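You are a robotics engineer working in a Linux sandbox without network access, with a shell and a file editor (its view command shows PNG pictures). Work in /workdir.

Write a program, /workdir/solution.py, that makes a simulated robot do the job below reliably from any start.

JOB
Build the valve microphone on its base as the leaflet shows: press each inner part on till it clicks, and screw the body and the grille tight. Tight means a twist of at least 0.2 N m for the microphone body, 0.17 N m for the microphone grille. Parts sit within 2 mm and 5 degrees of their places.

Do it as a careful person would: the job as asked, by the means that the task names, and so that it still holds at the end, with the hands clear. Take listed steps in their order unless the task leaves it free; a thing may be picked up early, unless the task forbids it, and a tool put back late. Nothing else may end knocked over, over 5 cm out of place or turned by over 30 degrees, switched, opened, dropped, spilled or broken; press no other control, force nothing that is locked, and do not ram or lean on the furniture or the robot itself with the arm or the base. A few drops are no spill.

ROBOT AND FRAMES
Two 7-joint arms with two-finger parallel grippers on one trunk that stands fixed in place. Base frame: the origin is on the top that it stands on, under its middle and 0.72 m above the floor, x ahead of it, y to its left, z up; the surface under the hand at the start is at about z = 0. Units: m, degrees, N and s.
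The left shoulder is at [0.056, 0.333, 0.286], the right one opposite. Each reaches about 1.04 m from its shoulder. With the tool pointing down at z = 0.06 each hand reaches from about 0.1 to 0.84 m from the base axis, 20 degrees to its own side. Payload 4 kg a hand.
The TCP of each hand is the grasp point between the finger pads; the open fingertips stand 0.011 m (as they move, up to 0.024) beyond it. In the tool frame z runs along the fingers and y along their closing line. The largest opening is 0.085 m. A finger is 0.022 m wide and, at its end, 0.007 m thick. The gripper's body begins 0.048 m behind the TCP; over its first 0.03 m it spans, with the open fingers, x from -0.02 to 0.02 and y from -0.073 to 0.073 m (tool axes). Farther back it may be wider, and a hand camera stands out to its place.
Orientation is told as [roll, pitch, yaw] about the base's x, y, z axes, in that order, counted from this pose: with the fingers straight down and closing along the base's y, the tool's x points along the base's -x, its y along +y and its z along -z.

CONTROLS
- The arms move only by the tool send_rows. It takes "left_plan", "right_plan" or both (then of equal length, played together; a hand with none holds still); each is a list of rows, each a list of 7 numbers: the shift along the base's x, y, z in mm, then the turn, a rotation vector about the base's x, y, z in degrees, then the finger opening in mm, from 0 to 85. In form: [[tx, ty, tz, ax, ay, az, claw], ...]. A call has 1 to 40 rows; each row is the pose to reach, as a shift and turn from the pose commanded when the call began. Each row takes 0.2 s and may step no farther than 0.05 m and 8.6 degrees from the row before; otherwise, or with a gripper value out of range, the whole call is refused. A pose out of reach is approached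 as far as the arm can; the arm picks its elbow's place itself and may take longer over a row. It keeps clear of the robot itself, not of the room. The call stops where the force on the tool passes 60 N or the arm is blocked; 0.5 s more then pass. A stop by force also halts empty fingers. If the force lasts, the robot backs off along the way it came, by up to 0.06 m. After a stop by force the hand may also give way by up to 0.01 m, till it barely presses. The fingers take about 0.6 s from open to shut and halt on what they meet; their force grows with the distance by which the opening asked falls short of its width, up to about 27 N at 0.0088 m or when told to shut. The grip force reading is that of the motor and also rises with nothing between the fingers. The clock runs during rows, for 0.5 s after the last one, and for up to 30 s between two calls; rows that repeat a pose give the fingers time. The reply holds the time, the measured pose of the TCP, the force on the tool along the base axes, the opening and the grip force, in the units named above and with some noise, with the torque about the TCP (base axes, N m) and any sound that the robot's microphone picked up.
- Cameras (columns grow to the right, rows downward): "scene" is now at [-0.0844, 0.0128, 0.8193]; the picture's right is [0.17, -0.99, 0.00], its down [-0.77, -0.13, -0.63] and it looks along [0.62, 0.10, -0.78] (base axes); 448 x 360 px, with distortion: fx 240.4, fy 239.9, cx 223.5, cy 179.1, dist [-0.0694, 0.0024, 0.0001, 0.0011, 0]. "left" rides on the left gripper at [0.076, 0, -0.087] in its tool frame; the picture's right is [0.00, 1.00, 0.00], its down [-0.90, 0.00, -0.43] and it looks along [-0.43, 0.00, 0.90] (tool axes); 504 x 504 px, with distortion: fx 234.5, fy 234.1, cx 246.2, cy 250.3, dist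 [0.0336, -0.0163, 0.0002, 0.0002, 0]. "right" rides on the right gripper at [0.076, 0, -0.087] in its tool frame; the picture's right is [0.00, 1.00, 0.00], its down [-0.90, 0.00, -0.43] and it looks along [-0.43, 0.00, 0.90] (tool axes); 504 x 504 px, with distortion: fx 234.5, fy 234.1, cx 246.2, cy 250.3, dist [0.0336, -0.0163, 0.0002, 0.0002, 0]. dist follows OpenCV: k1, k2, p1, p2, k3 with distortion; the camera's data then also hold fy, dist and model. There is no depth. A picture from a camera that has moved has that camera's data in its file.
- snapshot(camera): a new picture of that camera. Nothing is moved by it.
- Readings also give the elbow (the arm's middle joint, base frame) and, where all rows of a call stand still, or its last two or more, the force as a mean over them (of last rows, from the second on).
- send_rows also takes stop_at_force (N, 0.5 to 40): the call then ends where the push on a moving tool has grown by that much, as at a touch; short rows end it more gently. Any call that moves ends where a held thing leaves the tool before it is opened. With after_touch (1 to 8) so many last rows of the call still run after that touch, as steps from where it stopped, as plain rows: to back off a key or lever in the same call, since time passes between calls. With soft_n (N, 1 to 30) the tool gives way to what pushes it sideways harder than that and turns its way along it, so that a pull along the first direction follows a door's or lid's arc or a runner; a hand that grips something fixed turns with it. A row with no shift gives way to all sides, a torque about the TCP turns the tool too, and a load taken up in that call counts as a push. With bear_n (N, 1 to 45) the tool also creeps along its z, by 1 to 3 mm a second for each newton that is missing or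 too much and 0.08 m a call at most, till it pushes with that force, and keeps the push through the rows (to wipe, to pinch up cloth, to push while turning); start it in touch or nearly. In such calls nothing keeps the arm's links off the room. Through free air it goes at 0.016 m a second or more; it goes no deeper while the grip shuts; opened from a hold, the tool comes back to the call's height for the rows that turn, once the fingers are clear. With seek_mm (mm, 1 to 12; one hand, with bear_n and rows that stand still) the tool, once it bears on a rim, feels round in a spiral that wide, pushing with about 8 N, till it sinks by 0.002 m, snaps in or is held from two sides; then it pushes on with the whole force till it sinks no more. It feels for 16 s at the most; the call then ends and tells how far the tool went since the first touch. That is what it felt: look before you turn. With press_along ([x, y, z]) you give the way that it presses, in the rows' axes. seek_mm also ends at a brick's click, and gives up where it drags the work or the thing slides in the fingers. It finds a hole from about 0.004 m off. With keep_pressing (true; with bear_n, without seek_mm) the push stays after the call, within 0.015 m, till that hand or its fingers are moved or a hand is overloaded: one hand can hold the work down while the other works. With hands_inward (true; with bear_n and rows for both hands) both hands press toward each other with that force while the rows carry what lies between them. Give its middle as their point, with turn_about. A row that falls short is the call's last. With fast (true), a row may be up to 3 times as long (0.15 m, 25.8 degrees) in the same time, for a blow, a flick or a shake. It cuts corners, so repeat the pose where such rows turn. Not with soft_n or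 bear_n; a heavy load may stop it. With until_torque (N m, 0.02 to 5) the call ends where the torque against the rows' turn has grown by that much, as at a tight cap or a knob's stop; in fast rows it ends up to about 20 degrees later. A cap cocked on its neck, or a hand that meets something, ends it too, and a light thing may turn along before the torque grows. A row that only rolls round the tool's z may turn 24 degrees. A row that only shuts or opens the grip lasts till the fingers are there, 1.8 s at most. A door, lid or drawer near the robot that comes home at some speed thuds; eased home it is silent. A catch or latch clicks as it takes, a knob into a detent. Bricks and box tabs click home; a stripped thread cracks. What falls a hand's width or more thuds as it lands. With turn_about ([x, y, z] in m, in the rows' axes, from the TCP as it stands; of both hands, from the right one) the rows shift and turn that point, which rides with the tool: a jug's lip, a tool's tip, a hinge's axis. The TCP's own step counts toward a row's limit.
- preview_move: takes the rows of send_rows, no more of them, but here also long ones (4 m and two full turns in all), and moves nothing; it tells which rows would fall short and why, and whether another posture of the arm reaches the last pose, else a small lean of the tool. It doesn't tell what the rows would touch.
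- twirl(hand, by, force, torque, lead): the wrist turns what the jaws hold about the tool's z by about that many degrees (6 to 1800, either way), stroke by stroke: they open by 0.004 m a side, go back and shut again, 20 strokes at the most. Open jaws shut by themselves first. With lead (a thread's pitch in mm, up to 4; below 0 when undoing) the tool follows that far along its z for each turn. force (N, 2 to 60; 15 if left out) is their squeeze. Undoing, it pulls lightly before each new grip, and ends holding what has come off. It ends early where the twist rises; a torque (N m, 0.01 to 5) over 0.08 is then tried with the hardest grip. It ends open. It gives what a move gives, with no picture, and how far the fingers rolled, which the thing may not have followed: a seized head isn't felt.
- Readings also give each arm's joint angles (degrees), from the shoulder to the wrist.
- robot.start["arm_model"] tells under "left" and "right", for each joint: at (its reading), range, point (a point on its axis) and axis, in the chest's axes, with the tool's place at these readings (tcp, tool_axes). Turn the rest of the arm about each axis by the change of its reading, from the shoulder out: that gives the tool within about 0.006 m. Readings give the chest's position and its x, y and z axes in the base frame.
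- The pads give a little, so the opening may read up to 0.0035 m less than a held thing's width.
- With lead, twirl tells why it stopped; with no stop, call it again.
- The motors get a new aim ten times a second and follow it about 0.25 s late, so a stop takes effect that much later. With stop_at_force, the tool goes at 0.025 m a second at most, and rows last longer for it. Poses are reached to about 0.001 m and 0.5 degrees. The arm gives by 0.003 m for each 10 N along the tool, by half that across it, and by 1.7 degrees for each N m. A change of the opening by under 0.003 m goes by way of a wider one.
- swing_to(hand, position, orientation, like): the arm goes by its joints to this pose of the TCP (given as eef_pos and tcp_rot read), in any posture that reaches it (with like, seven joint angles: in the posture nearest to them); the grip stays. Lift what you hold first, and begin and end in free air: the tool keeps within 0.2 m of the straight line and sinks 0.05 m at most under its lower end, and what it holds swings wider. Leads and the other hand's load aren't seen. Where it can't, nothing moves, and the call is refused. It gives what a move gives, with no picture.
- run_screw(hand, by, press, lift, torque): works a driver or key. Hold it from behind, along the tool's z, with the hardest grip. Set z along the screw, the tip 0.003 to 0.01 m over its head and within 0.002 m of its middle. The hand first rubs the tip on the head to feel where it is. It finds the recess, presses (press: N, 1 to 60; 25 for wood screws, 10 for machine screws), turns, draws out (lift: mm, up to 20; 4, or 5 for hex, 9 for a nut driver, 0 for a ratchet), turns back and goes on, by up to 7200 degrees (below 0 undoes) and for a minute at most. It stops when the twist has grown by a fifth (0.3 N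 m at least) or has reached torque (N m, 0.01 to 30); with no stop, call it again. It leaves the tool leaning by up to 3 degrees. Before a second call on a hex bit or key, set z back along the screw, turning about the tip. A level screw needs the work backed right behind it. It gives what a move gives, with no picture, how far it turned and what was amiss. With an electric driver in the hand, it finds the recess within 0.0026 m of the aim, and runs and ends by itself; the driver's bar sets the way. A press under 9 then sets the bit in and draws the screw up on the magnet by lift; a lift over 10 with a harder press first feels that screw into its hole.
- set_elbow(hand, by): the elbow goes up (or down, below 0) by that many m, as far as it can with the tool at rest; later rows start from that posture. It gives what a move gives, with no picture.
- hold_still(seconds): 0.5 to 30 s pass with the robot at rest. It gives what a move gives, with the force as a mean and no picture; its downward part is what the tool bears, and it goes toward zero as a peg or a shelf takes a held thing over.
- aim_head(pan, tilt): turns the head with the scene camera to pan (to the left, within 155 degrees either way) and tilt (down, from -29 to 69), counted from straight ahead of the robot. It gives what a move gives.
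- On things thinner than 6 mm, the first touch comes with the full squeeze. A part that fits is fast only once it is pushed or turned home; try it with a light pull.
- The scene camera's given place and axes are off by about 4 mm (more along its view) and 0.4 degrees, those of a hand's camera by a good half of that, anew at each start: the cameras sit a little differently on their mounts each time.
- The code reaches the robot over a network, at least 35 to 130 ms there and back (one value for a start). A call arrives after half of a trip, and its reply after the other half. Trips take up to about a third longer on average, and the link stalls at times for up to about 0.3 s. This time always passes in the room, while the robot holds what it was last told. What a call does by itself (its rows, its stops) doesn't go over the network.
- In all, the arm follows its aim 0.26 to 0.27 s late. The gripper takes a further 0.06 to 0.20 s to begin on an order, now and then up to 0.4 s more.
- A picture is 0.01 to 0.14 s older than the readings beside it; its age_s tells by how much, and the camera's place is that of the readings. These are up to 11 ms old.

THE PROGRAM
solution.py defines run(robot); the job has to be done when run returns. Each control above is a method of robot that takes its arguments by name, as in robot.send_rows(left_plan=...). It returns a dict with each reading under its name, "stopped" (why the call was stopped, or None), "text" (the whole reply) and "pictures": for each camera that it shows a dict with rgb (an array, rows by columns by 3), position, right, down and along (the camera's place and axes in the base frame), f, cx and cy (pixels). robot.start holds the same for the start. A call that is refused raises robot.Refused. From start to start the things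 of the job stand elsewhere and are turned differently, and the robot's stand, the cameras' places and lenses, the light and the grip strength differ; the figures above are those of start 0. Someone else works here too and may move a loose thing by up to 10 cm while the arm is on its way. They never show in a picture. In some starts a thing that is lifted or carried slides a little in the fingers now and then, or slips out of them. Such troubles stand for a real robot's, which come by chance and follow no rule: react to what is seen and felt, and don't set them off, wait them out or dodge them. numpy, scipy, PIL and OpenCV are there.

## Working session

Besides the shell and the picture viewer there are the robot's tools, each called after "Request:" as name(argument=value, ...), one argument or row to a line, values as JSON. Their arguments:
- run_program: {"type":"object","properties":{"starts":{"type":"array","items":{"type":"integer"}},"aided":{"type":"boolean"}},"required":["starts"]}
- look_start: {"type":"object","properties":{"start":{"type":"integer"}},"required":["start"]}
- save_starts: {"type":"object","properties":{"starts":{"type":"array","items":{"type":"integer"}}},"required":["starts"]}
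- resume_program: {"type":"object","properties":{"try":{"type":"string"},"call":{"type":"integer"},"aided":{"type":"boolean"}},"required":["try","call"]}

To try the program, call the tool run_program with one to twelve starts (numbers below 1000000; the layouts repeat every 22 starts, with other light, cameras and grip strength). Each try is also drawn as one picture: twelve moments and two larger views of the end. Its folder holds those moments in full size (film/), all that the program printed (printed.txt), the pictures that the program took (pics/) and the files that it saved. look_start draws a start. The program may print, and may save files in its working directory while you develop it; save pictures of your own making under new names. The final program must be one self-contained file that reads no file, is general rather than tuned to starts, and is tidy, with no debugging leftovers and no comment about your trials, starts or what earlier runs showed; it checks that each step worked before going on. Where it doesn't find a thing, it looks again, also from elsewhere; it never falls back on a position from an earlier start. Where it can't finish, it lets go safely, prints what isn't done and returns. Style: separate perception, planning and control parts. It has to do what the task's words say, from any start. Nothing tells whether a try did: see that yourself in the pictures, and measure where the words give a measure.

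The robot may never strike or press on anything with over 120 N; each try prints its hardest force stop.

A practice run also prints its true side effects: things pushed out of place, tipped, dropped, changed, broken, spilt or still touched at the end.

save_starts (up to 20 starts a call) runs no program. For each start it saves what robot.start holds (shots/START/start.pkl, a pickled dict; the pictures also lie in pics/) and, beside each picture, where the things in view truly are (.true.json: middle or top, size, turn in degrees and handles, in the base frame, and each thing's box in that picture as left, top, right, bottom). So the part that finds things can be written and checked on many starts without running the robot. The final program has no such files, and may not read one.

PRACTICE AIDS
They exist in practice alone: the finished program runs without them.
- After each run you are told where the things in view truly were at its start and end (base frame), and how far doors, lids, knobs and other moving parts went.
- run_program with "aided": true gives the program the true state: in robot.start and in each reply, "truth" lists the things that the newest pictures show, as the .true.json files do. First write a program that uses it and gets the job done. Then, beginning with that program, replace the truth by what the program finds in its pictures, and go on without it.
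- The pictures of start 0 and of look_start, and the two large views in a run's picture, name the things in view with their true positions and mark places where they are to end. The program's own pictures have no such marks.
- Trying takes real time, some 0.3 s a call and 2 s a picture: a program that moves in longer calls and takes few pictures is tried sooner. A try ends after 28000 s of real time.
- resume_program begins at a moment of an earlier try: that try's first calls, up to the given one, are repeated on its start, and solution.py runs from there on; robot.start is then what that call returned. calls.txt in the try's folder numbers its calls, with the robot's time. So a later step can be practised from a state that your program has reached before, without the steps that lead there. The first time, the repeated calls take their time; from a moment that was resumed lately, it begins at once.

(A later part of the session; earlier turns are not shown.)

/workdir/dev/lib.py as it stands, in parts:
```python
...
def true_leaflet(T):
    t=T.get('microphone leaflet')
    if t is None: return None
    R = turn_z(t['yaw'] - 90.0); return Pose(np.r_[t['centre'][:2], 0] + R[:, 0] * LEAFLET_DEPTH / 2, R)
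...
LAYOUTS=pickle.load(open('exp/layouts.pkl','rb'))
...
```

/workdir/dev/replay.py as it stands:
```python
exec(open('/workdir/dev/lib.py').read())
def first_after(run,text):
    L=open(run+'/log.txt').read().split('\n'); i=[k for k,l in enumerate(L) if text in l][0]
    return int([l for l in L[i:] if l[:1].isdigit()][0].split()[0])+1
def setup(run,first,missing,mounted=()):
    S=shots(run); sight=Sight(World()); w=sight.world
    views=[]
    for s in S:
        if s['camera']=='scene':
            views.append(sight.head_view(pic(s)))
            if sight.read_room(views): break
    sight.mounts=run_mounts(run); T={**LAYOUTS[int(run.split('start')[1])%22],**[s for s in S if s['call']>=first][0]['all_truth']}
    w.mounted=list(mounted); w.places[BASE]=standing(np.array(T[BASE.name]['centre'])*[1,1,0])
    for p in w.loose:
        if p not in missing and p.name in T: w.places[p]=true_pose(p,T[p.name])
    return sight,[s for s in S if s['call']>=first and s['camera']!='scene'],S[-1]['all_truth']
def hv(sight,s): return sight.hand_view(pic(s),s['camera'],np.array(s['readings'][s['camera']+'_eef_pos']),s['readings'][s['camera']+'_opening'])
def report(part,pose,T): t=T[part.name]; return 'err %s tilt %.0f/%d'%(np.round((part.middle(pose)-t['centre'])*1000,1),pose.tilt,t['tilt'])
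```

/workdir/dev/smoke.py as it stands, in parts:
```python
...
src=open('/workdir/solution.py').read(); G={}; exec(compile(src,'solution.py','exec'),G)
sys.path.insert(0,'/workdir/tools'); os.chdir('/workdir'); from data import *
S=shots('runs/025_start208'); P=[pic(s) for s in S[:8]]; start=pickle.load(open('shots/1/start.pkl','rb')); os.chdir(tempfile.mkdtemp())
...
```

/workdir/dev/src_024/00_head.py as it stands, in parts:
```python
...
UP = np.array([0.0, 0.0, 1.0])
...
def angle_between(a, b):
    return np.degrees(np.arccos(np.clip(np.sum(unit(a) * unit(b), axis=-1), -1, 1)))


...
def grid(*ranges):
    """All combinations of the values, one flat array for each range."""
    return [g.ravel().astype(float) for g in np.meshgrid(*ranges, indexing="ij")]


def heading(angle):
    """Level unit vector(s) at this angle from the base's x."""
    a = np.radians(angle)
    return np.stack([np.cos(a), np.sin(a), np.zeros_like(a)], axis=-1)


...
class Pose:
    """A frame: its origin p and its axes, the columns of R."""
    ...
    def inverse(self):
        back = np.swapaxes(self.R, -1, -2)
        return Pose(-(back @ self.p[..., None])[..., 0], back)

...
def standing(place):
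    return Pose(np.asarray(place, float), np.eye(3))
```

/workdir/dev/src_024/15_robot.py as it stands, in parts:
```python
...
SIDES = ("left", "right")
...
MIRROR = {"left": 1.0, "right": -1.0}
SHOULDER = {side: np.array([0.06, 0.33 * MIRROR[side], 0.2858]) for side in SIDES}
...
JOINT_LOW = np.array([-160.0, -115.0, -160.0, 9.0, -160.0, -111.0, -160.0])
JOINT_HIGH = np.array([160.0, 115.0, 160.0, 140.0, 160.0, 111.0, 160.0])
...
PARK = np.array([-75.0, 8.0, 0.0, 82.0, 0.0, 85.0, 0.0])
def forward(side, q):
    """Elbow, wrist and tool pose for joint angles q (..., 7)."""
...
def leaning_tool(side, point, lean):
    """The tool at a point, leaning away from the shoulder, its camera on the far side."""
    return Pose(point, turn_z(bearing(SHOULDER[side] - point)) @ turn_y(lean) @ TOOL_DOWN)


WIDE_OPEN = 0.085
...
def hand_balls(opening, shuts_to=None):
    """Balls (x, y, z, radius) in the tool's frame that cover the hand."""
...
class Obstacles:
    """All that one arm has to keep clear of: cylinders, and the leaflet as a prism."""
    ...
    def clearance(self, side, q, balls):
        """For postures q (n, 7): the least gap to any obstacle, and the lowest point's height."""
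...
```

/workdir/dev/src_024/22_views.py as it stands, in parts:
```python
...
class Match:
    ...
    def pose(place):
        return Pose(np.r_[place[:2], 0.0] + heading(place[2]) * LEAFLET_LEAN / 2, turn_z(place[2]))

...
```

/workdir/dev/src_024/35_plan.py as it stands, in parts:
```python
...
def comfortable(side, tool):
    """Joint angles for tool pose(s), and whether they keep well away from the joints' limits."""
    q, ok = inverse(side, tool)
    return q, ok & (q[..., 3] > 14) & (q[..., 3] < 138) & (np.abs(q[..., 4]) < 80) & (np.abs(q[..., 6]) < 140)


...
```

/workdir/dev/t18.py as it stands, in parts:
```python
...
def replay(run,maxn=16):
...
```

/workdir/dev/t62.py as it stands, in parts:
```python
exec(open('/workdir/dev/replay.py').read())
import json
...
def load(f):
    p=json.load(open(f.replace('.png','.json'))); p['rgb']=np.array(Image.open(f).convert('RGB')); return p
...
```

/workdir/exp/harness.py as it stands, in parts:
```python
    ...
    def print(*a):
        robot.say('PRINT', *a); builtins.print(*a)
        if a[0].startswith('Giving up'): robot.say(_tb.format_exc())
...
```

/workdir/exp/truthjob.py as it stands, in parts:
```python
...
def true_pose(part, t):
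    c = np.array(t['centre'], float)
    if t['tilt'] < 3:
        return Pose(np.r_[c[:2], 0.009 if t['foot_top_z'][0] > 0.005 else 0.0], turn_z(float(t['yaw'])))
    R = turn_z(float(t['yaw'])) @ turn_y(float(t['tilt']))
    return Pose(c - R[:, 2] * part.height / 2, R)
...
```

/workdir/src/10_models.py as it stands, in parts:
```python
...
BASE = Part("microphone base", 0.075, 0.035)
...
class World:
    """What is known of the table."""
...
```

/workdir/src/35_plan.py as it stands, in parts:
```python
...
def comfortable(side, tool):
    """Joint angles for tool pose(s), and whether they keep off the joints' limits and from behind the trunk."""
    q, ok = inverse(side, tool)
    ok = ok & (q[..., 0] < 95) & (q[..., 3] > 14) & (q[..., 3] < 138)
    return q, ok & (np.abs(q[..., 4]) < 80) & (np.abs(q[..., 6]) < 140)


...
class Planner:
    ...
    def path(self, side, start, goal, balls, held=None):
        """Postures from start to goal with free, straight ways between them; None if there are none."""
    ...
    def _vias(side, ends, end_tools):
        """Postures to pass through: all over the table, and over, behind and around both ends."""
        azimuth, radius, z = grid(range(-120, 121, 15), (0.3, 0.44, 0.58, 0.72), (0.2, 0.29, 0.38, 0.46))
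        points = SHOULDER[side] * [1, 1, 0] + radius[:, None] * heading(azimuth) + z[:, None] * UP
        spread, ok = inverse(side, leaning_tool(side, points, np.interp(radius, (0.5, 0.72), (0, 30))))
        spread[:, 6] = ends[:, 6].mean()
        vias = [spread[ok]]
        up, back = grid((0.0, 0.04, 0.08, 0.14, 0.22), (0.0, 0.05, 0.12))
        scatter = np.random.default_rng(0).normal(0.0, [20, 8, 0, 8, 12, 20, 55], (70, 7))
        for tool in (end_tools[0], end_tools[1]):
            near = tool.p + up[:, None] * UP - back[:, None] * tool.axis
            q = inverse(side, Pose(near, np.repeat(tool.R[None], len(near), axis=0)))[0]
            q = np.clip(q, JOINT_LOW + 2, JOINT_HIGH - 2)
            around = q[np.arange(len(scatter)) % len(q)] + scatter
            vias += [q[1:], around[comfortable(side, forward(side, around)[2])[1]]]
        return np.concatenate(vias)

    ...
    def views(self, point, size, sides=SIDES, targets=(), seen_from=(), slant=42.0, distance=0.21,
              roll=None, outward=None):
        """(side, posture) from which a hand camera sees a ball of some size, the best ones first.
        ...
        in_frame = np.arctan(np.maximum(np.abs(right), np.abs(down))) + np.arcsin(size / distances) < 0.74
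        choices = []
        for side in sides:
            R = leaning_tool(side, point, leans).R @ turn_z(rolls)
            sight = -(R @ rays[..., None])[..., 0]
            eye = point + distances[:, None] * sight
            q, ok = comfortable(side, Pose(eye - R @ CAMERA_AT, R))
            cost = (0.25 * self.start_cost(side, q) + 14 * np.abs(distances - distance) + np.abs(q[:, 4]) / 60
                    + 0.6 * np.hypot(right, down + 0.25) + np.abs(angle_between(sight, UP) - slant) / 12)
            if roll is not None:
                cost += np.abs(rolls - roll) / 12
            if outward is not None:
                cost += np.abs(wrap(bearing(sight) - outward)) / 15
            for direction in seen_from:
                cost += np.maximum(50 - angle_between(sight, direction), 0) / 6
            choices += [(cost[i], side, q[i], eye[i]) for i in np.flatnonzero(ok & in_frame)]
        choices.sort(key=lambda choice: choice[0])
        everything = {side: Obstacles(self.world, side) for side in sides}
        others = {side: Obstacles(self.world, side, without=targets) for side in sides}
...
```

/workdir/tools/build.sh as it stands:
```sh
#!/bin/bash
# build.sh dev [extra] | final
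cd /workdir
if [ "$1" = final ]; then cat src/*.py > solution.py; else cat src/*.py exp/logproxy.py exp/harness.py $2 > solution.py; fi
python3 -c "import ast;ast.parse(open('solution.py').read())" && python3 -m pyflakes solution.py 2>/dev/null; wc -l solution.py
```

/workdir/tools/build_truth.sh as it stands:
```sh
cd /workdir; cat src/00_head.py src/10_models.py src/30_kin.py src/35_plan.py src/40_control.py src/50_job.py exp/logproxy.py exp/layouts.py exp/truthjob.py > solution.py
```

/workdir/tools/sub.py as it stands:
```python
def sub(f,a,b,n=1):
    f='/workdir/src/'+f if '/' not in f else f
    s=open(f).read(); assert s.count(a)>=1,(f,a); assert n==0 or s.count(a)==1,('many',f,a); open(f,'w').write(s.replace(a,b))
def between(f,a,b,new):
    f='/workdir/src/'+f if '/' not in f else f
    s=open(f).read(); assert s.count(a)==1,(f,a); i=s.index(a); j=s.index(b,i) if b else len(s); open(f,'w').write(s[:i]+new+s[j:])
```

```bash
cd /workdir && grep -n "====== microphone body" -A42 runs/026_start216/log.txt | cut -c1-230; python3 - <<'EOF'
import pickle,numpy as np
L=pickle.load(open('/workdir/exp/layouts.pkl','rb'))
for k in sorted(L):
    for n,t in L[k].items():
        if ('microphone' in n or 'transformer' in n or 'board' in n or 'damper' in n or 'capsule' in n) and t['centre'][0]<0.13: print(k,n,t['centre'],t['tilt'])
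EOF
```

```text
242:# ====== microphone body {'name': 'microphone body', 'centre': [-0.018, 0.169, 0.057], 'size': [0.052, 0.052, 0.113], 'yaw': 31.0, 'tilt': 0, 'foot_top_z': [0.0, 0.113]}
243-185 t=379.9 swing_to l   p=[0.1244,0.1911,0.2168] r=[0.0,0.0,104.1] F=[0.0,0.6,0.1] M=[0.0,0.02,0.02] o=0.0 q=[63,-16,-2,137,0,58,12] 
244-186 t=382.0  l 3x[0.0,0.0,0.0,0.0,0.0,0.0,85.0]  p=[0.1247,0.191,0.2169] r=[0.0,0.0,104.2] F=[0.0,-0.6,-0.4] M=[-0.01,-0.03,-0.01] o=0.0852 q=[62,-16,-2,137,0,58,12] 
245-187 snapshot left look microphone body
246-188 t=386.4 swing_to l   p=[-0.0307,0.1649,0.4165] r=[-9.1,11.7,13.9] F=[0.6,0.1,-0.6] M=[0.03,0.0,-0.02] o=0.0852 q=[109,-28,-1,107,-5,87,55] 
247-189 t=393.3 swing_to l   p=[-0.1538,0.3442,0.3358] r=[-18.6,-25.3,93.2] F=[0.3,-0.1,0.1] M=[0.01,0.01,-0.01] o=0.0852 q=[154,4,-6,105,-17,97,-66] 
248-190 t=396.5 swing_to l   p=[-0.1624,0.1918,0.2298] r=[0.1,-25.1,64.0] F=[-0.2,0.8,0.4] M=[0.01,0.04,0.02] o=0.0852 q=[137,17,0,108,-9,79,-18] 
249-191 snapshot left look microphone body
250-# settle body True [1.17, 1.04] err=[-0.6, -0.1, -0.5] tilt 0/0
251-# grasp ('left', 3.0, 0.052, 0.076, 'slant 15', [0.18, -0.06, 0.0], 0.0) 0.3s
252-192 t=399.8 swing_to l   p=[-0.0445,0.1536,0.1788] r=[0.0,-14.7,30.1] F=[0.2,0.2,-0.1] M=[-0.05,0.0,0.0] o=0.0852 q=[127,8,-2,128,7,58,17] 
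253-193 t=401.2  l 3x[0.0,0.0,0.0,0.0,0.0,0.0,76.0]  p=[-0.0446,0.1536,0.1788] r=[-0.1,-14.7,30.1] F=[-0.4,-0.7,0.8] M=[-0.01,0.03,-0.02] o=0.0763 q=[127,8,-2,128,7,58,17] 
254-194 snapshot left pre microphone body
255-# settle body True [1.02] err=[0.3, -0.1, -0.5] tilt 0/0
256-195 t=402.7  l 3x[7.6,4.2,-31.4,0.2,-0.2,-0.1,76.0]  p=[-0.036,0.157,0.1461] r=[0.1,-15.4,30.1] F=[-0.4,0.2,0.0] M=[0.0,0.0,0.01] o=0.0763 q=[126,12,-2,132,8,51,16] 
257-196 snapshot left pre microphone body
258-# settle body True [1.07] err=[0.2, 0.0, -0.5] tilt 0/0
259-197 t=405.1  l 8x[5.2,4.4,-25.5,0.0,0.0,0.0,76.0] {'stop_at_force': 3.0} p=[-0.0325,0.1618,0.1224] r=[0.1,-15.4,30.1] F=[-0.9,-0.2,-0.5] M=[-0.01,-0.01,0.03] o=0.0763 q=[126,15,-2,135,9,45,15] 
260-198 t=407.1  l 7x[6.2,2.1,-20.9,0.0,0.0,0.0,76.0] {'stop_at_force': 3.0} p=[-0.0269,0.1645,0.1003] r=[0.1,-15.4,30.1] F=[-0.6,-0.8,-0.1] M=[-0.02,0.01,-0.02] o=0.0763 q=[125,18,-2,138,10,39,14] 
261-199 t=408.8  l 3x[0.0,0.0,0.0,0.0,0.0,0.0,42.0]  p=[-0.0271,0.1645,0.1004] r=[0.2,-15.3,30.1] F=[-1.2,-0.5,0.3] M=[0.03,0.05,0.04] o=0.0521 q=[125,18,-2,138,10,39,14] 
262-200 t=410.2  l 4x[0.0,0.0,30.0,0.0,0.0,0.0,42.0]  p=[-0.0272,0.1639,0.1308] r=[0.1,-15.3,30.1] F=[0.7,0.1,-1.2] M=[0.0,0.01,-0.03] o=0.0521 q=[124,13,-3,135,9,47,16] 
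263-201 t=414.5 swing_to l   p=[-0.0274,0.1636,0.211] r=[0.1,-15.3,30.1] F=[0.6,0.4,-1.0] M=[0.02,-0.02,-0.03] o=0.0521 q=[122,2,-5,126,7,66,19] 
264-202 t=419.2 swing_to l   p=[0.0665,0.1047,0.36] r=[-0.6,-23.9,-41.6] F=[-0.1,0.3,-1.4] M=[-0.01,0.02,-0.01] o=0.0521 q=[125,-21,2,117,25,80,96] 
265-203 t=424.3 swing_to l   p=[0.2102,0.0701,0.2898] r=[-0.2,-0.1,111.0] F=[0.1,-0.4,-1.6] M=[0.0,0.01,-0.02] o=0.0521 q=[78,0,18,110,0,70,9] 
266-204 t=426.8 swing_to l   p=[0.1827,-0.0705,0.13] r=[0.0,-14.8,104.9] F=[0.2,-0.4,-1.8] M=[-0.01,-0.02,0.02] o=0.0521 q=[72,37,-2,92,1,67,1] 
267-205 t=427.8  l 2x[-0.0,0.5,-15.6,0.2,0.1,0.1,42.0]  p=[0.1819,-0.0696,0.1139] r=[-0.1,-15.3,105.0] F=[0.1,-0.2,-2.1] M=[-0.03,0.0,-0.02] o=0.0521 q=[72,38,-2,92,2,65,1] 
268-206 t=430.8  l 16x[0.8,-0.4,-21.5,0.0,0.0,0.0,42.0] {'stop_at_force': 2.0} p=[0.1835,-0.0688,0.1008] r=[-0.1,-15.3,105.0] F=[0.3,0.0,-1.4] M=[-0.05,-0.02,0.02] o=0.0521 q=[72,39,-2,93,2,63,1] ['stopped in row 12 (left hand): t
269-207 t=431.9  l 7x[-0.8,-1.2,-8.4,0.0,0.0,0.0,42.0] {'stop_at_force': 2.0} p=[0.1836,-0.0705,0.1006] r=[-0.1,-15.3,105.0] F=[0.3,-0.1,0.1] M=[0.0,0.03,0.03] o=0.0521 q=[72,40,-2,93,2,63,1] ['stopped in row 2 (left hand): the fo
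270-208 t=433.3  l 3x[0.0,0.0,0.0,0.0,0.0,0.0,76.0]  p=[0.1836,-0.0705,0.1006] r=[-0.1,-15.3,105.0] F=[0.1,-0.8,0.0] M=[0.01,-0.02,-0.02] o=0.076 q=[72,40,-2,93,2,63,1] 
271-209 t=435.0  l 5x[5.3,-20.4,77.2,0.0,0.0,0.0,76.0]  p=[0.1894,-0.0915,0.1788] r=[-0.1,-15.2,105.0] F=[-0.1,-0.3,-0.4] M=[0.0,0.01,0.02] o=0.076 q=[72,36,-2,83,2,77,1] 
272-210 t=436.4 swing_to l   p=[0.1927,-0.1009,0.1582] r=[-0.1,-24.8,107.3] F=[0.2,0.2,-0.4] M=[-0.03,0.01,-0.01] o=0.076 q=[72,46,-1,71,1,88,-1] 
273-211 t=437.9  l 3x[0.0,0.0,0.0,0.0,0.0,0.0,85.0]  p=[0.1927,-0.1009,0.1592] r=[-0.1,-24.8,107.3] F=[0.1,-0.1,0.3] M=[-0.03,-0.02,-0.02] o=0.0853 q=[72,46,-1,71,1,88,-1] 
274-212 snapshot left look microphone body
275-213 t=445.4 swing_to l   p=[0.1662,-0.0279,0.2011] r=[15.7,-12.8,-124.7] F=[0.0,-0.5,0.1] M=[0.04,-0.01,0.01] o=0.0853 q=[74,5,1,128,0,27,-130] 
276-214 t=446.8 swing_to l   p=[0.1664,-0.0276,0.1616] r=[15.7,-12.8,-124.7] F=[-0.1,-0.2,-0.9] M=[0.03,-0.02,0.01] o=0.0853 q=[74,10,1,132,0,18,-130] 
277-215 snapshot left look microphone body
278-# settle body True [1.09, 1.08] err=[-0.4, 0.0, -0.5] tilt 0/0
279-# grasp ('left', 0.6, 0.052, 0.076, 'slant 0', None, 0.0) 0.0s
280-216 t=454.7 swing_to l   p=[0.1812,-0.0602,0.1681] r=[0.0,0.1,105.2] F=[-0.5,0.4,0.9] M=[-0.03,0.02,-0.01] o=0.0853 q=[71,23,-2,106,1,51,1] 
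281-217 t=456.1  l 3x[0.0,0.0,0.0,0.0,0.0,0.0,76.0]  p=[0.1812,-0.0602,0.168] r=[0.0,0.1,105.2] F=[-0.5,0.4,-0.2] M=[0.01,-0.02,0.0] o=0.0766 q=[71,23,-2,106,1,51,1] 
282-218 snapshot left pre microphone body
283-# settle body True [0.86] err=[-0.3, -0.2, -0.5] tilt 0/0
284-219 t=457.4  l 2x[0.5,0.0,-22.5,0.1,0.0,-0.2,76.0]  p=[0.1813,-0.06,0.1464] r=[0.0,-0.1,104.7] F=[0.3,-0.6,-0.4] M=[0.02,0.04,0.0] o=0.0766 q=[71,25,-2,108,1,48,2] Traceback (most recent call last):
  File "<stdin>", line 3, in <module>
TypeError: '<' not supported between instances of 'dict' and 'dict'
```

```bash
cd /workdir && cat > /tmp/e2.py <<'EOF'
import sys; sys.path.insert(0,'/workdir/tools')
from sub import *
sub('35_plan.py','''    """Joint angles for tool pose(s), and whether they keep off the joints' limits and from behind the trunk."""
    q, ok = inverse(side, tool)
    ok = ok & (q[..., 0] < 95) & (q[..., 3] > 14) & (q[..., 3] < 138)
    return q, ok & (np.abs(q[..., 4]) < 80) & (np.abs(q[..., 6]) < 140)
''','''    """Joint angles for tool pose(s), and whether they keep well away from the joints' limits."""
    q, ok = inverse(side, tool)
    return q, ok & (q[..., 3] > 14) & (q[..., 3] < 138) & (np.abs(q[..., 4]) < 80) & (np.abs(q[..., 6]) < 140)
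''')
EOF
python3 /tmp/e2.py; nproc; cat > dev/t64.py <<'EOF'
exec(open('/workdir/dev/replay.py').read())
import multiprocessing as mp
def make_vias(mode):
    def _vias(side, ends, end_tools):
        if mode==0: azimuth, radius, z = grid(range(-120, 121, 15), (0.3, 0.44, 0.58, 0.72), (0.2, 0.29, 0.38, 0.46))
        if mode==1: azimuth, radius, z = grid(range(-150, 151, 15), (0.17, 0.3, 0.44, 0.58, 0.72), (0.2, 0.29, 0.38, 0.46))
        points = SHOULDER[side] * [1, 1, 0] + radius[:, None] * heading(azimuth) + z[:, None] * UP
        spread, ok = inverse(side, leaning_tool(side, points, np.interp(radius, (0.5, 0.72), (0, 30))))
        spread[:, 6] = ends[:, 6].mean()
        vias = [spread[ok]]
        up, back = grid((0.0, 0.04, 0.08, 0.14, 0.22), (0.0, 0.05, 0.12))
        scatter = np.random.default_rng(0).normal(0.0, [20, 8, 0, 8, 12, 20, 55], (70, 7))
        for tool in (end_tools[0], end_tools[1]):
            near = tool.p + up[:, None] * UP - back[:, None] * tool.axis
            q = inverse(side, Pose(near, np.repeat(tool.R[None], len(near), axis=0)))[0]
            q = np.clip(q, JOINT_LOW + 2, JOINT_HIGH - 2)
            around = q[np.arange(len(scatter)) % len(q)] + scatter
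            vias += [q[1:], around[comfortable(side, forward(side, around)[2])[1]]]
        return np.concatenate(vias)
    return staticmethod(_vias)
def one(k):
    T=LAYOUTS[k%22]; w=World(); w.leaflet=true_leaflet(T)
    w.places[BASE]=standing(np.array(T[BASE.name]['centre'])*[1,1,0])
    for p in w.loose:
        if p.name in T: w.places[p]=true_pose(p,T[p.name])
    pl=Planner(w,lambda:{'left':PARK,'right':PARK},lambda p:np.ones(p.shape[:-1],bool)); rng=np.random.default_rng(k)
    side=SIDES[k%2]; balls=hand_balls(WIDE_OPEN)
    pt=np.array([rng.uniform(-0.25,0.05),MIRROR[side]*rng.uniform(-0.05,0.25),0.02])
    a=next((q for s,q in pl.views(pt,0.03,sides=(side,),slant=25,distance=rng.choice([0.21,0.42])) if q[0]>100),None)
    if a is None: return None
    b=PARK if k%4<2 else next((q for s,q in pl.views(w.places[BASE].p+0.02*UP,0.03,sides=(side,),targets=(BASE,))),PARK)
    out=[k,np.round(a).astype(int).tolist()]
    for mode in (0,1):
        Planner._vias=make_vias(mode); t=time.process_time(); r=pl.path(side,a,b,balls)
        out.append((round(time.process_time()-t,1), r and (len(r), round(min(Obstacles(w,side).clearance(side,np.linspace(x,y,30),balls)[0].min() for x,y in zip(r,r[1:]))*1000))))
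    return out
with mp.Pool(os.cpu_count()) as P:
    for o in P.imap(one,range(28)):
        if o: print(o,flush=True)
EOF
timeout 500 python3 dev/t64.py
```

```text
2
[0, [133, 2, 0, 137, 0, 41, -106], (1.5, (4, 25)), (0.9, (3, 25))]
[1, [149, 13, 0, 129, 0, 63, 0], (31.0, (3, 20)), (1.4, (4, 28))]
[2, [129, 19, 0, 111, 0, 49, 39], (23.2, None), (1.3, (5, 25))]
[3, [131, 14, 0, 138, 5, -12, 126], (3.6, (4, 28)), (3.2, (5, 27))]
[4, [138, -2, 0, 117, 0, 65, -41], (13.5, (4, 33)), (1.4, (4, 25))]
[5, [131, 20, 0, 117, -7, 67, -96], (38.4, None), (4.6, (3, 28))]
[6, [144, -29, 0, 138, 11, 54, 99], (0.7, (4, 26)), (0.1, (4, 49))]
[7, [113, -17, 0, 109, 0, 88, -60], (0.1, (3, 28)), (0.1, (3, 31))]
[8, [158, 17, 0, 122, 0, 66, 0], (35.4, None), (1.5, (3, 30))]
[11, [109, -19, 0, 114, 0, 85, -10], (0.1, (3, 28)), (0.1, (3, 28))]
[12, [158, 20, 0, 117, 0, 67, 0], (36.3, None), (1.5, (3, 27))]
[13, [135, 6, 0, 132, 0, 41, -108], (31.8, (3, 14)), (1.2, (3, 34))]
[14, [132, 2, 0, 138, 0, 40, -30], (2.6, (4, 25)), (2.1, (4, 27))]
[15, [127, 11, 0, 131, 0, 62, 0], (2.8, (5, 26)), (0.1, (3, 30))]
[16, [111, -31, 0, 132, -3, 59, 139], (0.1, (3, 26)), (0.1, (3, 26))]
[18, [129, -43, 0, 121, -3, 82, 140], (0.0, (2, 41)), (0.0, (2, 41))]
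[19, [151, 16, 0, 125, 0, 65, 0], (23.8, None), (0.2, (4, 26))]
[20, [110, -18, 0, 127, 0, 71, -17], (0.0, (2, 44)), (0.0, (2, 44))]
[21, [113, -1, 0, 138, 0, 43, 128], (3.8, (4, 32)), (2.2, (4, 26))]
[22, [138, -13, 0, 127, 7, 47, 65], (3.9, (4, 28)), (0.7, (4, 41))]
[23, [116, 0, 0, 137, 0, 43, -83], (0.8, (4, 29)), (0.2, (4, 25))]
[24, [106, -18, 0, 127, 0, 71, -17], (0.2, (3, 25)), (0.2, (3, 25))]
[25, [130, 14, 0, 121, 4, 25, -139], (40.1, None), (12.3, (4, 26))]
[26, [125, -3, 0, 136, 0, 47, 78], (2.9, (4, 26)), (1.6, (4, 26))]
[27, [102, -28, 0, 131, -3, 57, 138], (0.1, (3, 28)), (0.1, (4, 34))]
```

```bash
cd /workdir && cat > /tmp/e3.py <<'EOF'
import sys; sys.path.insert(0,'/workdir/tools')
from sub import *
sub('35_plan.py','''        """Postures to pass through: all over the table, and over, behind and around both ends."""
        azimuth, radius, z = grid(range(-120, 121, 15), (0.3, 0.44, 0.58, 0.72), (0.2, 0.29, 0.38, 0.46))
''','''        """Postures to pass through: all round the shoulder, and over, behind and around both ends."""
        azimuth, radius, z = grid(range(-150, 151, 15), (0.17, 0.3, 0.44, 0.58, 0.72), (0.2, 0.29, 0.38, 0.46))
''')
sub('35_plan.py','''                    + 0.6 * np.hypot(right, down + 0.25) + np.abs(angle_between(sight, UP) - slant) / 12)
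''','''                    + 0.6 * np.hypot(right, down + 0.25) + np.abs(angle_between(sight, UP) - slant) / 12
                    + np.maximum(np.abs(q[:, 0]) - 90, 0) / 20)
''')
EOF
python3 /tmp/e3.py && tools/build.sh dev && python3 dev/smoke.py 2>&1 | tail -5
```

```text
2339 solution.py
28 t=0.0 swing_to r   p=[0.18506300747216495,-0.7047323839028944,0.47098177175533285] r=[8.044959653277093,6.937148177373225,95.44518894514685] F=[0.1
29 t=0.0 swing_to r   p=[0.16348588172668282,-0.716214568470044,0.3941825442670575] r=[1.1715238960012688e-16,4.999999999999994,105.0] F=[0.1,-0.2,0.4
# PRINT Not mounted: output transformer, round circuit board, microphone valve, valve damper, microphone body, capsule mount, microphone capsule, micr
# cpu 3.1
```

Request:
run_program(
  starts=[236,238,216,239,240,241,242,243,244,245,246,247],
  aided=true,
)

```text
start 236: the program ran to its end; ended at 801 s after 358 calls; force stops 0; side effects: none; picture: runs/028_start236/film.png
truly, at the start (base frame, m): microphone base middle [0.469, 0.028, 0.018], turned 139.0 degrees; output transformer middle [0.157, -0.081, 0.015], turned -140.0 degrees; round circuit board middle [0.297, 0.021, 0.01], turned 11.0 degrees; microphone valve middle [0.355, -0.181, 0.027], turned -73.0 degrees; valve damper middle [0.353, -0.029, 0.008], turned -24.0 degrees; microphone body middle [0.589, 0.102, 0.057], turned -21.0 degrees; capsule mount middle [0.736, 0.12, 0.011], turned -122.0 degrees; microphone capsule middle [0.617, 0.03, 0.024], turned 47.0 degrees; microphone grille middle [0.522, 0.172, 0.037], turned 19.0 degrees; microphone shell board middle [0.643, 0.269, 0.01], turned 53.0 degrees; microphone leaflet middle [0.218, 0.192, 0.133], turned 46.0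 degrees; microphone insides board middle [0.202, -0.196, 0.009], turned 42.0 degrees
truly, at the end (base frame, m): microphone base middle [0.47, 0.028, 0.018], turned 139.0 degrees; microphone body middle [0.47, 0.028, 0.082], turned -17.0 degrees; microphone grille middle [0.47, 0.028, 0.166], turned 9.0 degrees
The microphone is built.

start 238: the program ran to its end; ended at 883 s after 391 calls; force stops 0; side effects: none; picture: runs/028_start238/film.png
truly, at the start (base frame, m): microphone base middle [0.41, 0.228, 0.018], turned -17.0 degrees; output transformer middle [0.727, 0.246, 0.017], turned -4.0 degrees; round circuit board middle [0.88, 0.077, 0.01], turned 171.0 degrees; microphone valve middle [0.51, 0.023, 0.027], turned 92.0 degrees; valve damper middle [0.385, 0.081, 0.008], turned 150.0 degrees; microphone body middle [-0.018, 0.169, 0.057], turned 31.0 degrees; capsule mount middle [0.155, 0.254, 0.015], turned -54.0 degrees; microphone capsule middle [0.371, -0.002, 0.024], turned -151.0 degrees; microphone grille middle [0.295, 0.018, 0.037], turned 83.0 degrees; microphone leaflet middle [0.532, -0.194, 0.133], turned 180.0 degrees; microphone shell board middle [0.128, 0.148, 0.01], turned -173.0 degrees; microphone insides board middle [0.727, 0.125, 0.009], turned 174.0 degrees
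truly, at the end (base frame, m): microphone base middle [0.409, 0.228, 0.018], turned -17.0 degrees; microphone body middle [0.409, 0.228, 0.082], turned 140.0 degrees; microphone grille middle [0.409, 0.228, 0.166], turned 131.0 degrees
The microphone is built.

start 216: the program ran to its end; ended at 890 s after 381 calls; force stops 0; side effects: none; picture: runs/028_start216/film.png
truly, at the start (base frame, m): microphone base middle [0.409, 0.228, 0.018], turned -17.0 degrees; output transformer middle [0.727, 0.246, 0.017], turned -4.0 degrees; round circuit board middle [0.88, 0.078, 0.01], turned 171.0 degrees; microphone valve middle [0.51, 0.023, 0.027], turned 92.0 degrees; valve damper middle [0.384, 0.081, 0.008], turned 150.0 degrees; microphone body middle [-0.018, 0.169, 0.057], turned 31.0 degrees; capsule mount middle [0.154, 0.254, 0.015], turned -54.0 degrees; microphone capsule middle [0.371, -0.002, 0.024], turned -151.0 degrees; microphone grille middle [0.295, 0.018, 0.037], turned 83.0 degrees; microphone leaflet middle [0.532, -0.194, 0.133], turned 180.0 degrees; microphone shell board middle [0.128, 0.148, 0.01], turned -173.0 degrees
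truly, at the end (base frame, m): microphone base middle [0.41, 0.228, 0.018], turned -17.0 degrees; microphone body middle [0.41, 0.228, 0.082], turned 175.0 degrees; microphone grille middle [0.41, 0.228, 0.166], turned 123.0 degrees
The microphone is built.

start 239: the program ran to its end; ended at 924 s after 434 calls; force stops 0; side effects: none; picture: runs/028_start239/film.png
truly, at the start (base frame, m): microphone base middle [0.523, 0.129, 0.018], turned -178.0 degrees; output transformer middle [0.505, -0.137, 0.017], turned -79.0 degrees; round circuit board middle [0.359, -0.126, 0.019], turned 79.0 degrees; microphone valve middle [0.351, -0.045, 0.027], turned -144.0 degrees; valve damper middle [0.273, -0.228, 0.014], turned 96.0 degrees; microphone body middle [0.887, 0.238, 0.057], turned 81.0 degrees; capsule mount middle [0.734, 0.432, 0.017], turned -4.0 degrees; microphone capsule middle [0.597, 0.396, 0.024], turned -101.0 degrees; microphone grille middle [0.792, 0.098, 0.037], turned -12.0 degrees; microphone leaflet middle [0.246, 0.227, 0.133], turned 36.0 degrees; microphone shell board middle [0.712, 0.328, 0.01], turned 49.0 degrees; microphone insides board middle [0.276, -0.12, 0.009], turned 45.0 degrees
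truly, at the end (base frame, m): microphone base middle [0.523, 0.129, 0.018], turned -178.0 degrees; microphone body middle [0.523, 0.129, 0.082], turned 56.0 degrees; microphone grille middle [0.523, 0.129, 0.166], turned 6.0 degrees
Trying again: the microphone body slipped out of the fingers.
The microphone is built.

start 240: the program ran to its end; ended at 933 s after 421 calls; force stops 0; side effects: none; picture: runs/028_start240/film.png
truly, at the start (base frame, m): microphone base middle [0.468, 0.063, 0.018], turned 25.0 degrees; output transformer middle [0.642, 0.124, 0.02], turned -13.0 degrees; round circuit board middle [0.891, 0.027, 0.01], turned 51.0 degrees; microphone valve middle [0.57, 0.257, 0.027], turned 21.0 degrees; valve damper middle [0.731, 0.06, 0.017], turned 146.0 degrees; microphone body middle [0.239, 0.305, 0.026], turned 159.0 degrees; capsule mount middle [0.238, 0.089, 0.011], turned -139.0 degrees; microphone capsule middle [0.312, 0.067, 0.024], turned 20.0 degrees; microphone grille middle [0.172, 0.011, 0.037], turned -72.0 degrees; microphone leaflet middle [0.495, -0.173, 0.133], turned 177.0 degrees; microphone insides board middle [0.74, 0.13, 0.009], turned 180.0 degrees
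truly, at the end (base frame, m): microphone base middle [0.468, 0.063, 0.018], turned 25.0 degrees; microphone body middle [0.468, 0.063, 0.082], turned 146.0 degrees; microphone grille middle [0.468, 0.063, 0.166], turned -36.0 degrees
The microphone is built.

start 241: the program ran to its end; ended at 806 s after 343 calls; force stops 0; side effects: none; picture: runs/028_start241/film.png
truly, at the start (base frame, m): microphone base middle [0.491, -0.086, 0.018], turned -93.0 degrees; output transformer middle [0.323, -0.328, 0.017], turned -101.0 degrees; round circuit board middle [0.559, -0.306, 0.01], turned 141.0 degrees; microphone valve middle [0.529, -0.449, 0.027], turned -30.0 degrees; valve damper middle [0.351, -0.234, 0.008], turned 77.0 degrees; microphone body middle [0.402, 0.042, 0.057], turned 168.0 degrees; capsule mount middle [0.496, 0.116, 0.016], turned 60.0 degrees; microphone capsule middle [0.543, 0.051, 0.024], turned -133.0 degrees; microphone grille middle [0.375, 0.266, 0.046], turned 58.0 degrees; microphone shell board middle [0.423, 0.203, 0.01], turned 74.0 degrees; microphone insides board middle [0.432, -0.444, 0.009], turned 91.0 degrees; microphone leaflet middle [0.184, -0.047, 0.133], turned 87.0 degrees
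truly, at the end (base frame, m): microphone base middle [0.49, -0.086, 0.018], turned -93.0 degrees; microphone body middle [0.49, -0.086, 0.082], turned 172.0 degrees; microphone grille middle [0.49, -0.086, 0.166], turned 14.0 degrees
The microphone is built.

start 242: the program ran to its end; ended at 869 s after 379 calls; force stops 0; side effects: none; picture: runs/028_start242/film.png
truly, at the start (base frame, m): microphone base middle [0.583, 0.27, 0.018], turned -2.0 degrees; output transformer middle [0.83, 0.319, 0.017], turned -167.0 degrees; round circuit board middle [0.77, 0.173, 0.01], turned 152.0 degrees; microphone valve middle [1.013, 0.03, 0.027], turned -152.0 degrees; valve damper middle [0.595, 0.018, 0.008], turned 131.0 degrees; microphone body middle [0.399, 0.327, 0.057], turned -36.0 degrees; capsule mount middle [0.338, 0.236, 0.011], turned 136.0 degrees; microphone capsule middle [0.341, 0.127, 0.033], turned 45.0 degrees; microphone grille middle [0.367, 0.053, 0.046], turned -142.0 degrees; microphone shell board middle [0.342, 0.122, 0.01], turned -176.0 degrees; microphone leaflet middle [0.751, -0.184, 0.133], turned -159.0 degrees
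truly, at the end (base frame, m): microphone base middle [0.583, 0.27, 0.018], turned -2.0 degrees; microphone body middle [0.583, 0.27, 0.082], turned -35.0 degrees; microphone grille middle [0.583, 0.27, 0.166], turned -95.0 degrees
The microphone is built.

start 243: the program ran to its end; ended at 885 s after 372 calls; force stops 0; side effects: none; picture: runs/028_start243/film.png
truly, at the start (base frame, m): microphone base middle [0.489, 0.2, 0.018], turned 112.0 degrees; output transformer middle [0.667, 0.131, 0.017], turned -173.0 degrees; round circuit board middle [0.748, 0.176, 0.019], turned -156.0 degrees; microphone valve middle [0.799, 0.278, 0.027], turned 128.0 degrees; valve damper middle [0.944, 0.135, 0.008], turned -37.0 degrees; microphone body middle [0.394, 0.049, 0.057], turned -35.0 degrees; capsule mount middle [0.264, 0.019, 0.011], turned -77.0 degrees; microphone capsule middle [0.31, 0.19, 0.024], turned -113.0 degrees; microphone grille middle [0.201, 0.281, 0.037], turned 111.0 degrees; microphone shell board middle [0.219, 0.126, 0.01], turned 180.0 degrees; microphone leaflet middle [0.609, -0.194, 0.133], turned 179.0 degrees
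truly, at the end (base frame, m): microphone base middle [0.489, 0.2, 0.018], turned 112.0 degrees; microphone body middle [0.489, 0.2, 0.082], turned -5.0 degrees; microphone grille middle [0.489, 0.2, 0.166], turned 87.0 degrees
The microphone is built.

start 244: the program ran to its end; ended at 775 s after 348 calls; force stops 0; side effects: none; picture: runs/028_start244/film.png
truly, at the start (base frame, m): microphone base middle [0.575, -0.097, 0.018], turned -174.0 degrees; output transformer middle [0.457, -0.514, 0.017], turned 119.0 degrees; round circuit board middle [0.453, -0.415, 0.019], turned -72.0 degrees; microphone valve middle [0.456, -0.25, 0.027], turned -173.0 degrees; valve damper middle [0.386, -0.416, 0.012], turned -110.0 degrees; microphone body middle [0.349, 0.029, 0.057], turned 134.0 degrees; capsule mount middle [0.46, 0.152, 0.02], turned -11.0 degrees; microphone capsule middle [0.341, 0.255, 0.024], turned 56.0 degrees; microphone grille middle [0.595, 0.158, 0.037], turned -87.0 degrees; microphone insides board middle [0.48, -0.39, 0.009], turned 90.0 degrees; microphone leaflet middle [0.178, -0.045, 0.133], turned 86.0 degrees; microphone shell board middle [0.48, 0.23, 0.01], turned 90.0 degrees
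truly, at the end (base frame, m): microphone base middle [0.575, -0.097, 0.018], turned -174.0 degrees; microphone body middle [0.575, -0.097, 0.082], turned 89.0 degrees; capsule mount middle [0.575, -0.097, 0.143], turned -27.0 degrees; microphone grille middle [0.575, -0.097, 0.166], turned -128.0 degrees
The microphone is built.

start 245: the program ran to its end; ended at 1038 s after 447 calls; force stops 0; side effects: none; picture: runs/028_start245/film.png
truly, at the start (base frame, m): microphone base middle [0.189, 0.127, 0.018], turned 25.0 degrees; round circuit board middle [0.311, 0.526, 0.01], turned 38.0 degrees; microphone valve middle [0.177, 0.315, 0.036], turned -105.0 degrees; valve damper middle [0.13, 0.272, 0.008], turned 161.0 degrees; microphone body middle [0.297, -0.253, 0.066], turned 39.0 degrees; capsule mount middle [0.076, -0.237, 0.011], turned 46.0 degrees; microphone capsule middle [0.143, -0.347, 0.024], turned 100.0 degrees; microphone grille middle [0.224, -0.037, 0.037], turned 171.0 degrees; microphone leaflet middle [0.547, 0.13, 0.133], turned -95.0 degrees; microphone insides board middle [0.22, 0.39, 0.009], turned -90.0 degrees
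truly, at the end (base frame, m): microphone base middle [0.189, 0.127, 0.018], turned 25.0 degrees; microphone body middle [0.189, 0.127, 0.082], turned 102.0 degrees; microphone grille middle [0.189, 0.127, 0.166], turned -169.0 degrees
The microphone is built.

start 246: the program ran to its end; ended at 788 s after 350 calls; force stops 0; side effects: none; picture: runs/028_start246/film.png
truly, at the start (base frame, m): microphone base middle [0.509, -0.021, 0.018], turned 67.0 degrees; output transformer middle [0.276, -0.249, 0.02], turned -29.0 degrees; round circuit board middle [0.12, -0.141, 0.014], turned 47.0 degrees; microphone valve middle [0.331, -0.225, 0.027], turned -24.0 degrees; valve damper middle [0.402, 0.086, 0.008], turned -63.0 degrees; microphone body middle [0.684, 0.264, 0.066], turned -41.0 degrees; capsule mount middle [0.699, 0.182, 0.02], turned -58.0 degrees; microphone capsule middle [0.461, 0.201, 0.024], turned -28.0 degrees; microphone grille middle [0.538, 0.165, 0.037], turned 148.0 degrees; microphone leaflet middle [0.224, 0.207, 0.133], turned 44.0 degrees; microphone shell board middle [0.692, 0.263, 0.01], turned 27.0 degrees; microphone insides board middle [0.239, -0.15, 0.009], turned 44.0 degrees
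truly, at the end (base frame, m): microphone base middle [0.509, -0.022, 0.018], turned 67.0 degrees; microphone body middle [0.509, -0.022, 0.082], turned -53.0 degrees; microphone grille middle [0.509, -0.022, 0.166], turned 117.0 degrees
The microphone is built.

start 247: the program ran to its end; ended at 819 s after 349 calls; force stops 0; side effects: none; picture: runs/028_start247/film.png
truly, at the start (base frame, m): microphone base middle [0.473, 0.116, 0.018], turned 177.0 degrees; output transformer middle [0.272, -0.142, 0.026], turned -62.0 degrees; round circuit board middle [0.371, 0.005, 0.01], turned 123.0 degrees; microphone valve middle [0.298, 0.079, 0.027], turned -143.0 degrees; valve damper middle [0.482, -0.206, 0.008], turned 127.0 degrees; microphone body middle [0.8, 0.233, 0.057], turned -20.0 degrees; capsule mount middle [0.794, 0.377, 0.015], turned 31.0 degrees; microphone capsule middle [0.675, 0.129, 0.024], turned 92.0 degrees; microphone grille middle [0.627, 0.204, 0.037], turned 66.0 degrees; microphone shell board middle [0.703, 0.324, 0.01], turned 47.0 degrees; microphone insides board middle [0.246, -0.147, 0.009], turned 37.0 degrees; microphone leaflet middle [0.279, 0.283, 0.133], turned 51.0 degrees
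truly, at the end (base frame, m): microphone base middle [0.473, 0.117, 0.018], turned 177.0 degrees; microphone body middle [0.473, 0.117, 0.082], turned -48.0 degrees; microphone grille middle [0.473, 0.117, 0.166], turned 43.0 degrees
The microphone is built.
```

```bash
cd /workdir && tools/build.sh final && awk 'length>120{print FILENAME": "FNR": "length}' solution.py; grep -n -i "truth\|pickle\|open(\|debug\|trial\|start [0-9]\|TODO\|earlier run" solution.py; cat src/00_head.py src/10_models.py; rm -f tmp_t62.png; cp solution.py dev/final_029.py; rm -rf dev/src_029; cp -r src dev/src_029; df -h . | tail -1
```

```text
2257 solution.py
"""Builds the valve microphone on its base.

The file has four parts:
  1. geometry and the models of the parts,
  2. perception: pictures -> where the parts, the base and the leaflet are,
  3. planning: kinematics, clearance, paths, views and grasps,
  4. control: moving, gripping, pressing, screwing, and the job itself.
Lengths are in metres and angles in degrees unless a name says otherwise.
"""
import heapq
import itertools
from collections import deque
from dataclasses import dataclass, field

import cv2
import numpy as np
from scipy import ndimage
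from scipy.spatial.transform import Rotation

# =====================================================================================
# Geometry
# =====================================================================================

UP = np.array([0.0, 0.0, 1.0])
TOOL_DOWN = np.diag([-1.0, 1.0, -1.0])      # the tool's axes at roll, pitch, yaw = 0


def unit(v):
    v = np.asarray(v, float)
    return v / np.maximum(np.linalg.norm(v, axis=-1, keepdims=True), 1e-12)


def length(v):
    return np.linalg.norm(v, axis=-1)


def angle_between(a, b):
    return np.degrees(np.arccos(np.clip(np.sum(unit(a) * unit(b), axis=-1), -1, 1)))


def wrap(angle):
    return (angle + 180.0) % 360.0 - 180.0


def grid(*ranges):
    """All combinations of the values, one flat array for each range."""
    return [g.ravel().astype(float) for g in np.meshgrid(*ranges, indexing="ij")]


def heading(angle):
    """Level unit vector(s) at this angle from the base's x."""
    a = np.radians(angle)
    return np.stack([np.cos(a), np.sin(a), np.zeros_like(a)], axis=-1)


def bearing(v):
    """The angle from the base's x to a vector seen from above."""
    return np.degrees(np.arctan2(v[..., 1], v[..., 0]))


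def turn(axis, angle):
    """Rotation matrix (or a stack of them) about an axis."""
    return Rotation.from_rotvec(unit(axis) * np.radians(angle)[..., None]).as_matrix()


def turn_z(angle):
    return turn(UP, angle)


def turn_y(angle):
    return turn([0.0, 1.0, 0.0], angle)


def rotation_vector(R):
    return Rotation.from_matrix(R).as_rotvec(degrees=True)


def roll_pitch_yaw(R):
    """The turns about x, y and z, in that order, that make up a rotation matrix."""
    yaw = bearing(R[:, 0])
    rest = turn_z(-yaw) @ R
    return np.r_[np.degrees(np.arctan2([-rest[1, 2], -rest[2, 0]], [rest[1, 1], rest[0, 0]])), yaw]


def frame_along(axis, hint=(0.31, 0.95, 0.0)):
    """A rotation matrix with this z axis and its y axis as near to the hint as can be."""
    z = unit(axis)
    x = np.cross(hint, z)
    x = unit(x if length(x) > 1e-3 else np.cross(UP, z))
    return np.stack([x, np.cross(z, x), z], axis=-1)


def cylinder_gap(beside, beyond):
    """The distance to a cylinder of points that are so far outside its wall and beyond its ends."""
    return np.where((beside > 0) & (beyond > 0), np.hypot(beside, beyond), np.maximum(beside, beyond))


@dataclass
class Pose:
    """A frame: its origin p and its axes, the columns of R."""
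    p: np.ndarray
    R: np.ndarray

    @property
    def axis(self):
        return self.R[..., 2]

    @property
    def tilt(self):
        return float(angle_between(self.axis, UP))

    def __matmul__(self, other):
        return Pose(self.p + (self.R @ other.p[..., None])[..., 0], self.R @ other.R)

    def __getitem__(self, index):
        return Pose(self.p[index], self.R[index])

    def inverse(self):
        back = np.swapaxes(self.R, -1, -2)
        return Pose(-(back @ self.p[..., None])[..., 0], back)

    def to_world(self, points):
        return points @ np.swapaxes(self.R, -1, -2) + self.p[..., None, :]

    def to_local(self, points):
        return (points - self.p) @ self.R

    def shifted(self, by):
        return Pose(self.p + by, self.R)

    def backed(self, distance):
        return Pose(self.p - distance * self.axis, self.R)


def standing(place):
    return Pose(np.asarray(place, float), np.eye(3))


# =====================================================================================
# Models: the parts, as the leaflet shows them
# =====================================================================================


@dataclass(frozen=True)
class Section:
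    """A stretch of a part's axis by which it can be held."""
    width: float
    low: float
    high: float
    floor: float = -1.0     # the pads have to stay above this, where the part is wider below
    yaws: tuple = tuple(range(0, 360, 15))


@dataclass(frozen=True, eq=False)
class Part:
    """A part. Its frame has its origin in the middle of its bottom and z along its axis."""
    name: str
    radius: float
    height: float
    entry: float = 0.0      # its bottom's height where it meets the rim of its seat
    seat: float = 0.0       # its bottom's height when it is home
    grip_tip: float = 0.0   # the fingertips' height above its bottom while it is mounted
    sections: tuple = ()    # the first one is held while it is mounted
    torque: float = 0.0     # the twist to screw it on with; none if it is pressed on
    round: bool = True      # if not, it has two faces, along its y, and one is to face the base's front
    steady: bool = True     # whether it can be relied on to stand when it is set down

    @property
    def top(self):
        return self.seat + self.height

    @property
    def size(self):
        """The radius of the ball that holds it."""
        return float(np.hypot(self.radius, self.height / 2))

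    @property
    def tall(self):
        return self.height > 2.5 * self.radius

    @property
    def grip_width(self):
        return self.sections[0].width

    @property
    def leeway(self):
        """How far it can slide down in the fingers before they lose it."""
        return self.sections[0].high - self.grip_tip

    def middle(self, pose):
        return pose.p + pose.axis * self.height / 2

    def hull(self, pose):
        """Points all over the cylinder that holds it."""
        heights = np.linspace(0.0, self.height, 2 + int(self.height / 0.025))
        ring = self.radius * heading(np.arange(0.0, 360.0, 45.0))
        return pose.to_world((ring + heights[:, None, None] * UP).reshape(-1, 3))

    def gap(self, pose, points):
        """How far points are from that cylinder; below zero inside it."""
        x, y, z = pose.to_local(points).T
        return cylinder_gap(np.hypot(x, y) - self.radius, np.maximum(-z, z - self.height))


BASE = Part("microphone base", 0.075, 0.035)
BASE_PLATE = 0.015
BADGE_RADIUS, BADGE_HEIGHT = 0.027, 0.021       # the badge on its collar marks the base's front
TRANSFORMER = Part("output transformer", 0.015, 0.033, 0.035, 0.025, 0.0135,
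                   (Section(0.030, 0.0, 0.026),))
CIRCUIT = Part("round circuit board", 0.0205, 0.020, 0.058, 0.051, 0.0125,
               (Section(0.023, 0.010, 0.020, 0.0115), Section(0.041, 0.008, 0.010)))
VALVE = Part("microphone valve", 0.0105, 0.053, 0.071, 0.065, 0.028, (Section(0.021, 0.009, 0.047),))
DAMPER = Part("valve damper", 0.0145, 0.015, 0.118, 0.106, 0.004, (Section(0.029, 0.0, 0.015),))
BODY = Part("microphone body", 0.026, 0.113, 0.035, 0.025, 0.068, (Section(0.052, 0.0, 0.103),), 0.30)
MOUNT = Part("capsule mount", 0.0205, 0.021, 0.138, 0.132, 0.0135,
             (Section(0.019, 0.012, 0.021, 0.013), Section(0.041, 0.007, 0.011)))
CAPSULE = Part("microphone capsule", 0.017, 0.048, 0.153, 0.145, 0.022,
               (Section(0.012, 0.018, 0.044, 0.015, (0, 180)), Section(0.034, 0.029, 0.033, 0.015, (90, 270))),
               round=False, steady=False)
GRILLE = Part("microphone grille", 0.026, 0.074, 0.138, 0.129, 0.039, (Section(0.052, 0.0, 0.060),), 0.26)
ORDER = (TRANSFORMER, CIRCUIT, VALVE, DAMPER, BODY, MOUNT, CAPSULE, GRILLE)

THREAD_PITCH = 0.0015
BOARD_TOP = 0.009

# The leaflet's frame: origin in the middle of the card's lower edge, x the way it faces.
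LEAFLET_WIDTH, LEAFLET_HEIGHT, LEAFLET_LEAN, LEAFLET_DEPTH = 0.42, 0.264, 0.15, 0.193


@dataclass
class World:
    """What is known of the table."""
    table: np.ndarray = None                        # the corners of its mat, anticlockwise
    leaflet: Pose = None
    places: dict = field(default_factory=dict)      # the base and the loose parts -> Pose
    front: float = None                             # the bearing of the base's badge
    mounted: list = field(default_factory=list)

    @property
    def loose(self):
        return [part for part in ORDER if part not in self.mounted]

    @property
    def missing(self):
        return [part for part in [BASE] + self.loose if part not in self.places]

    @property
    def stack_top(self):
        return max(part.top for part in [BASE] + self.mounted)
/dev/vda        252G  3.0G   79G   4% /
```

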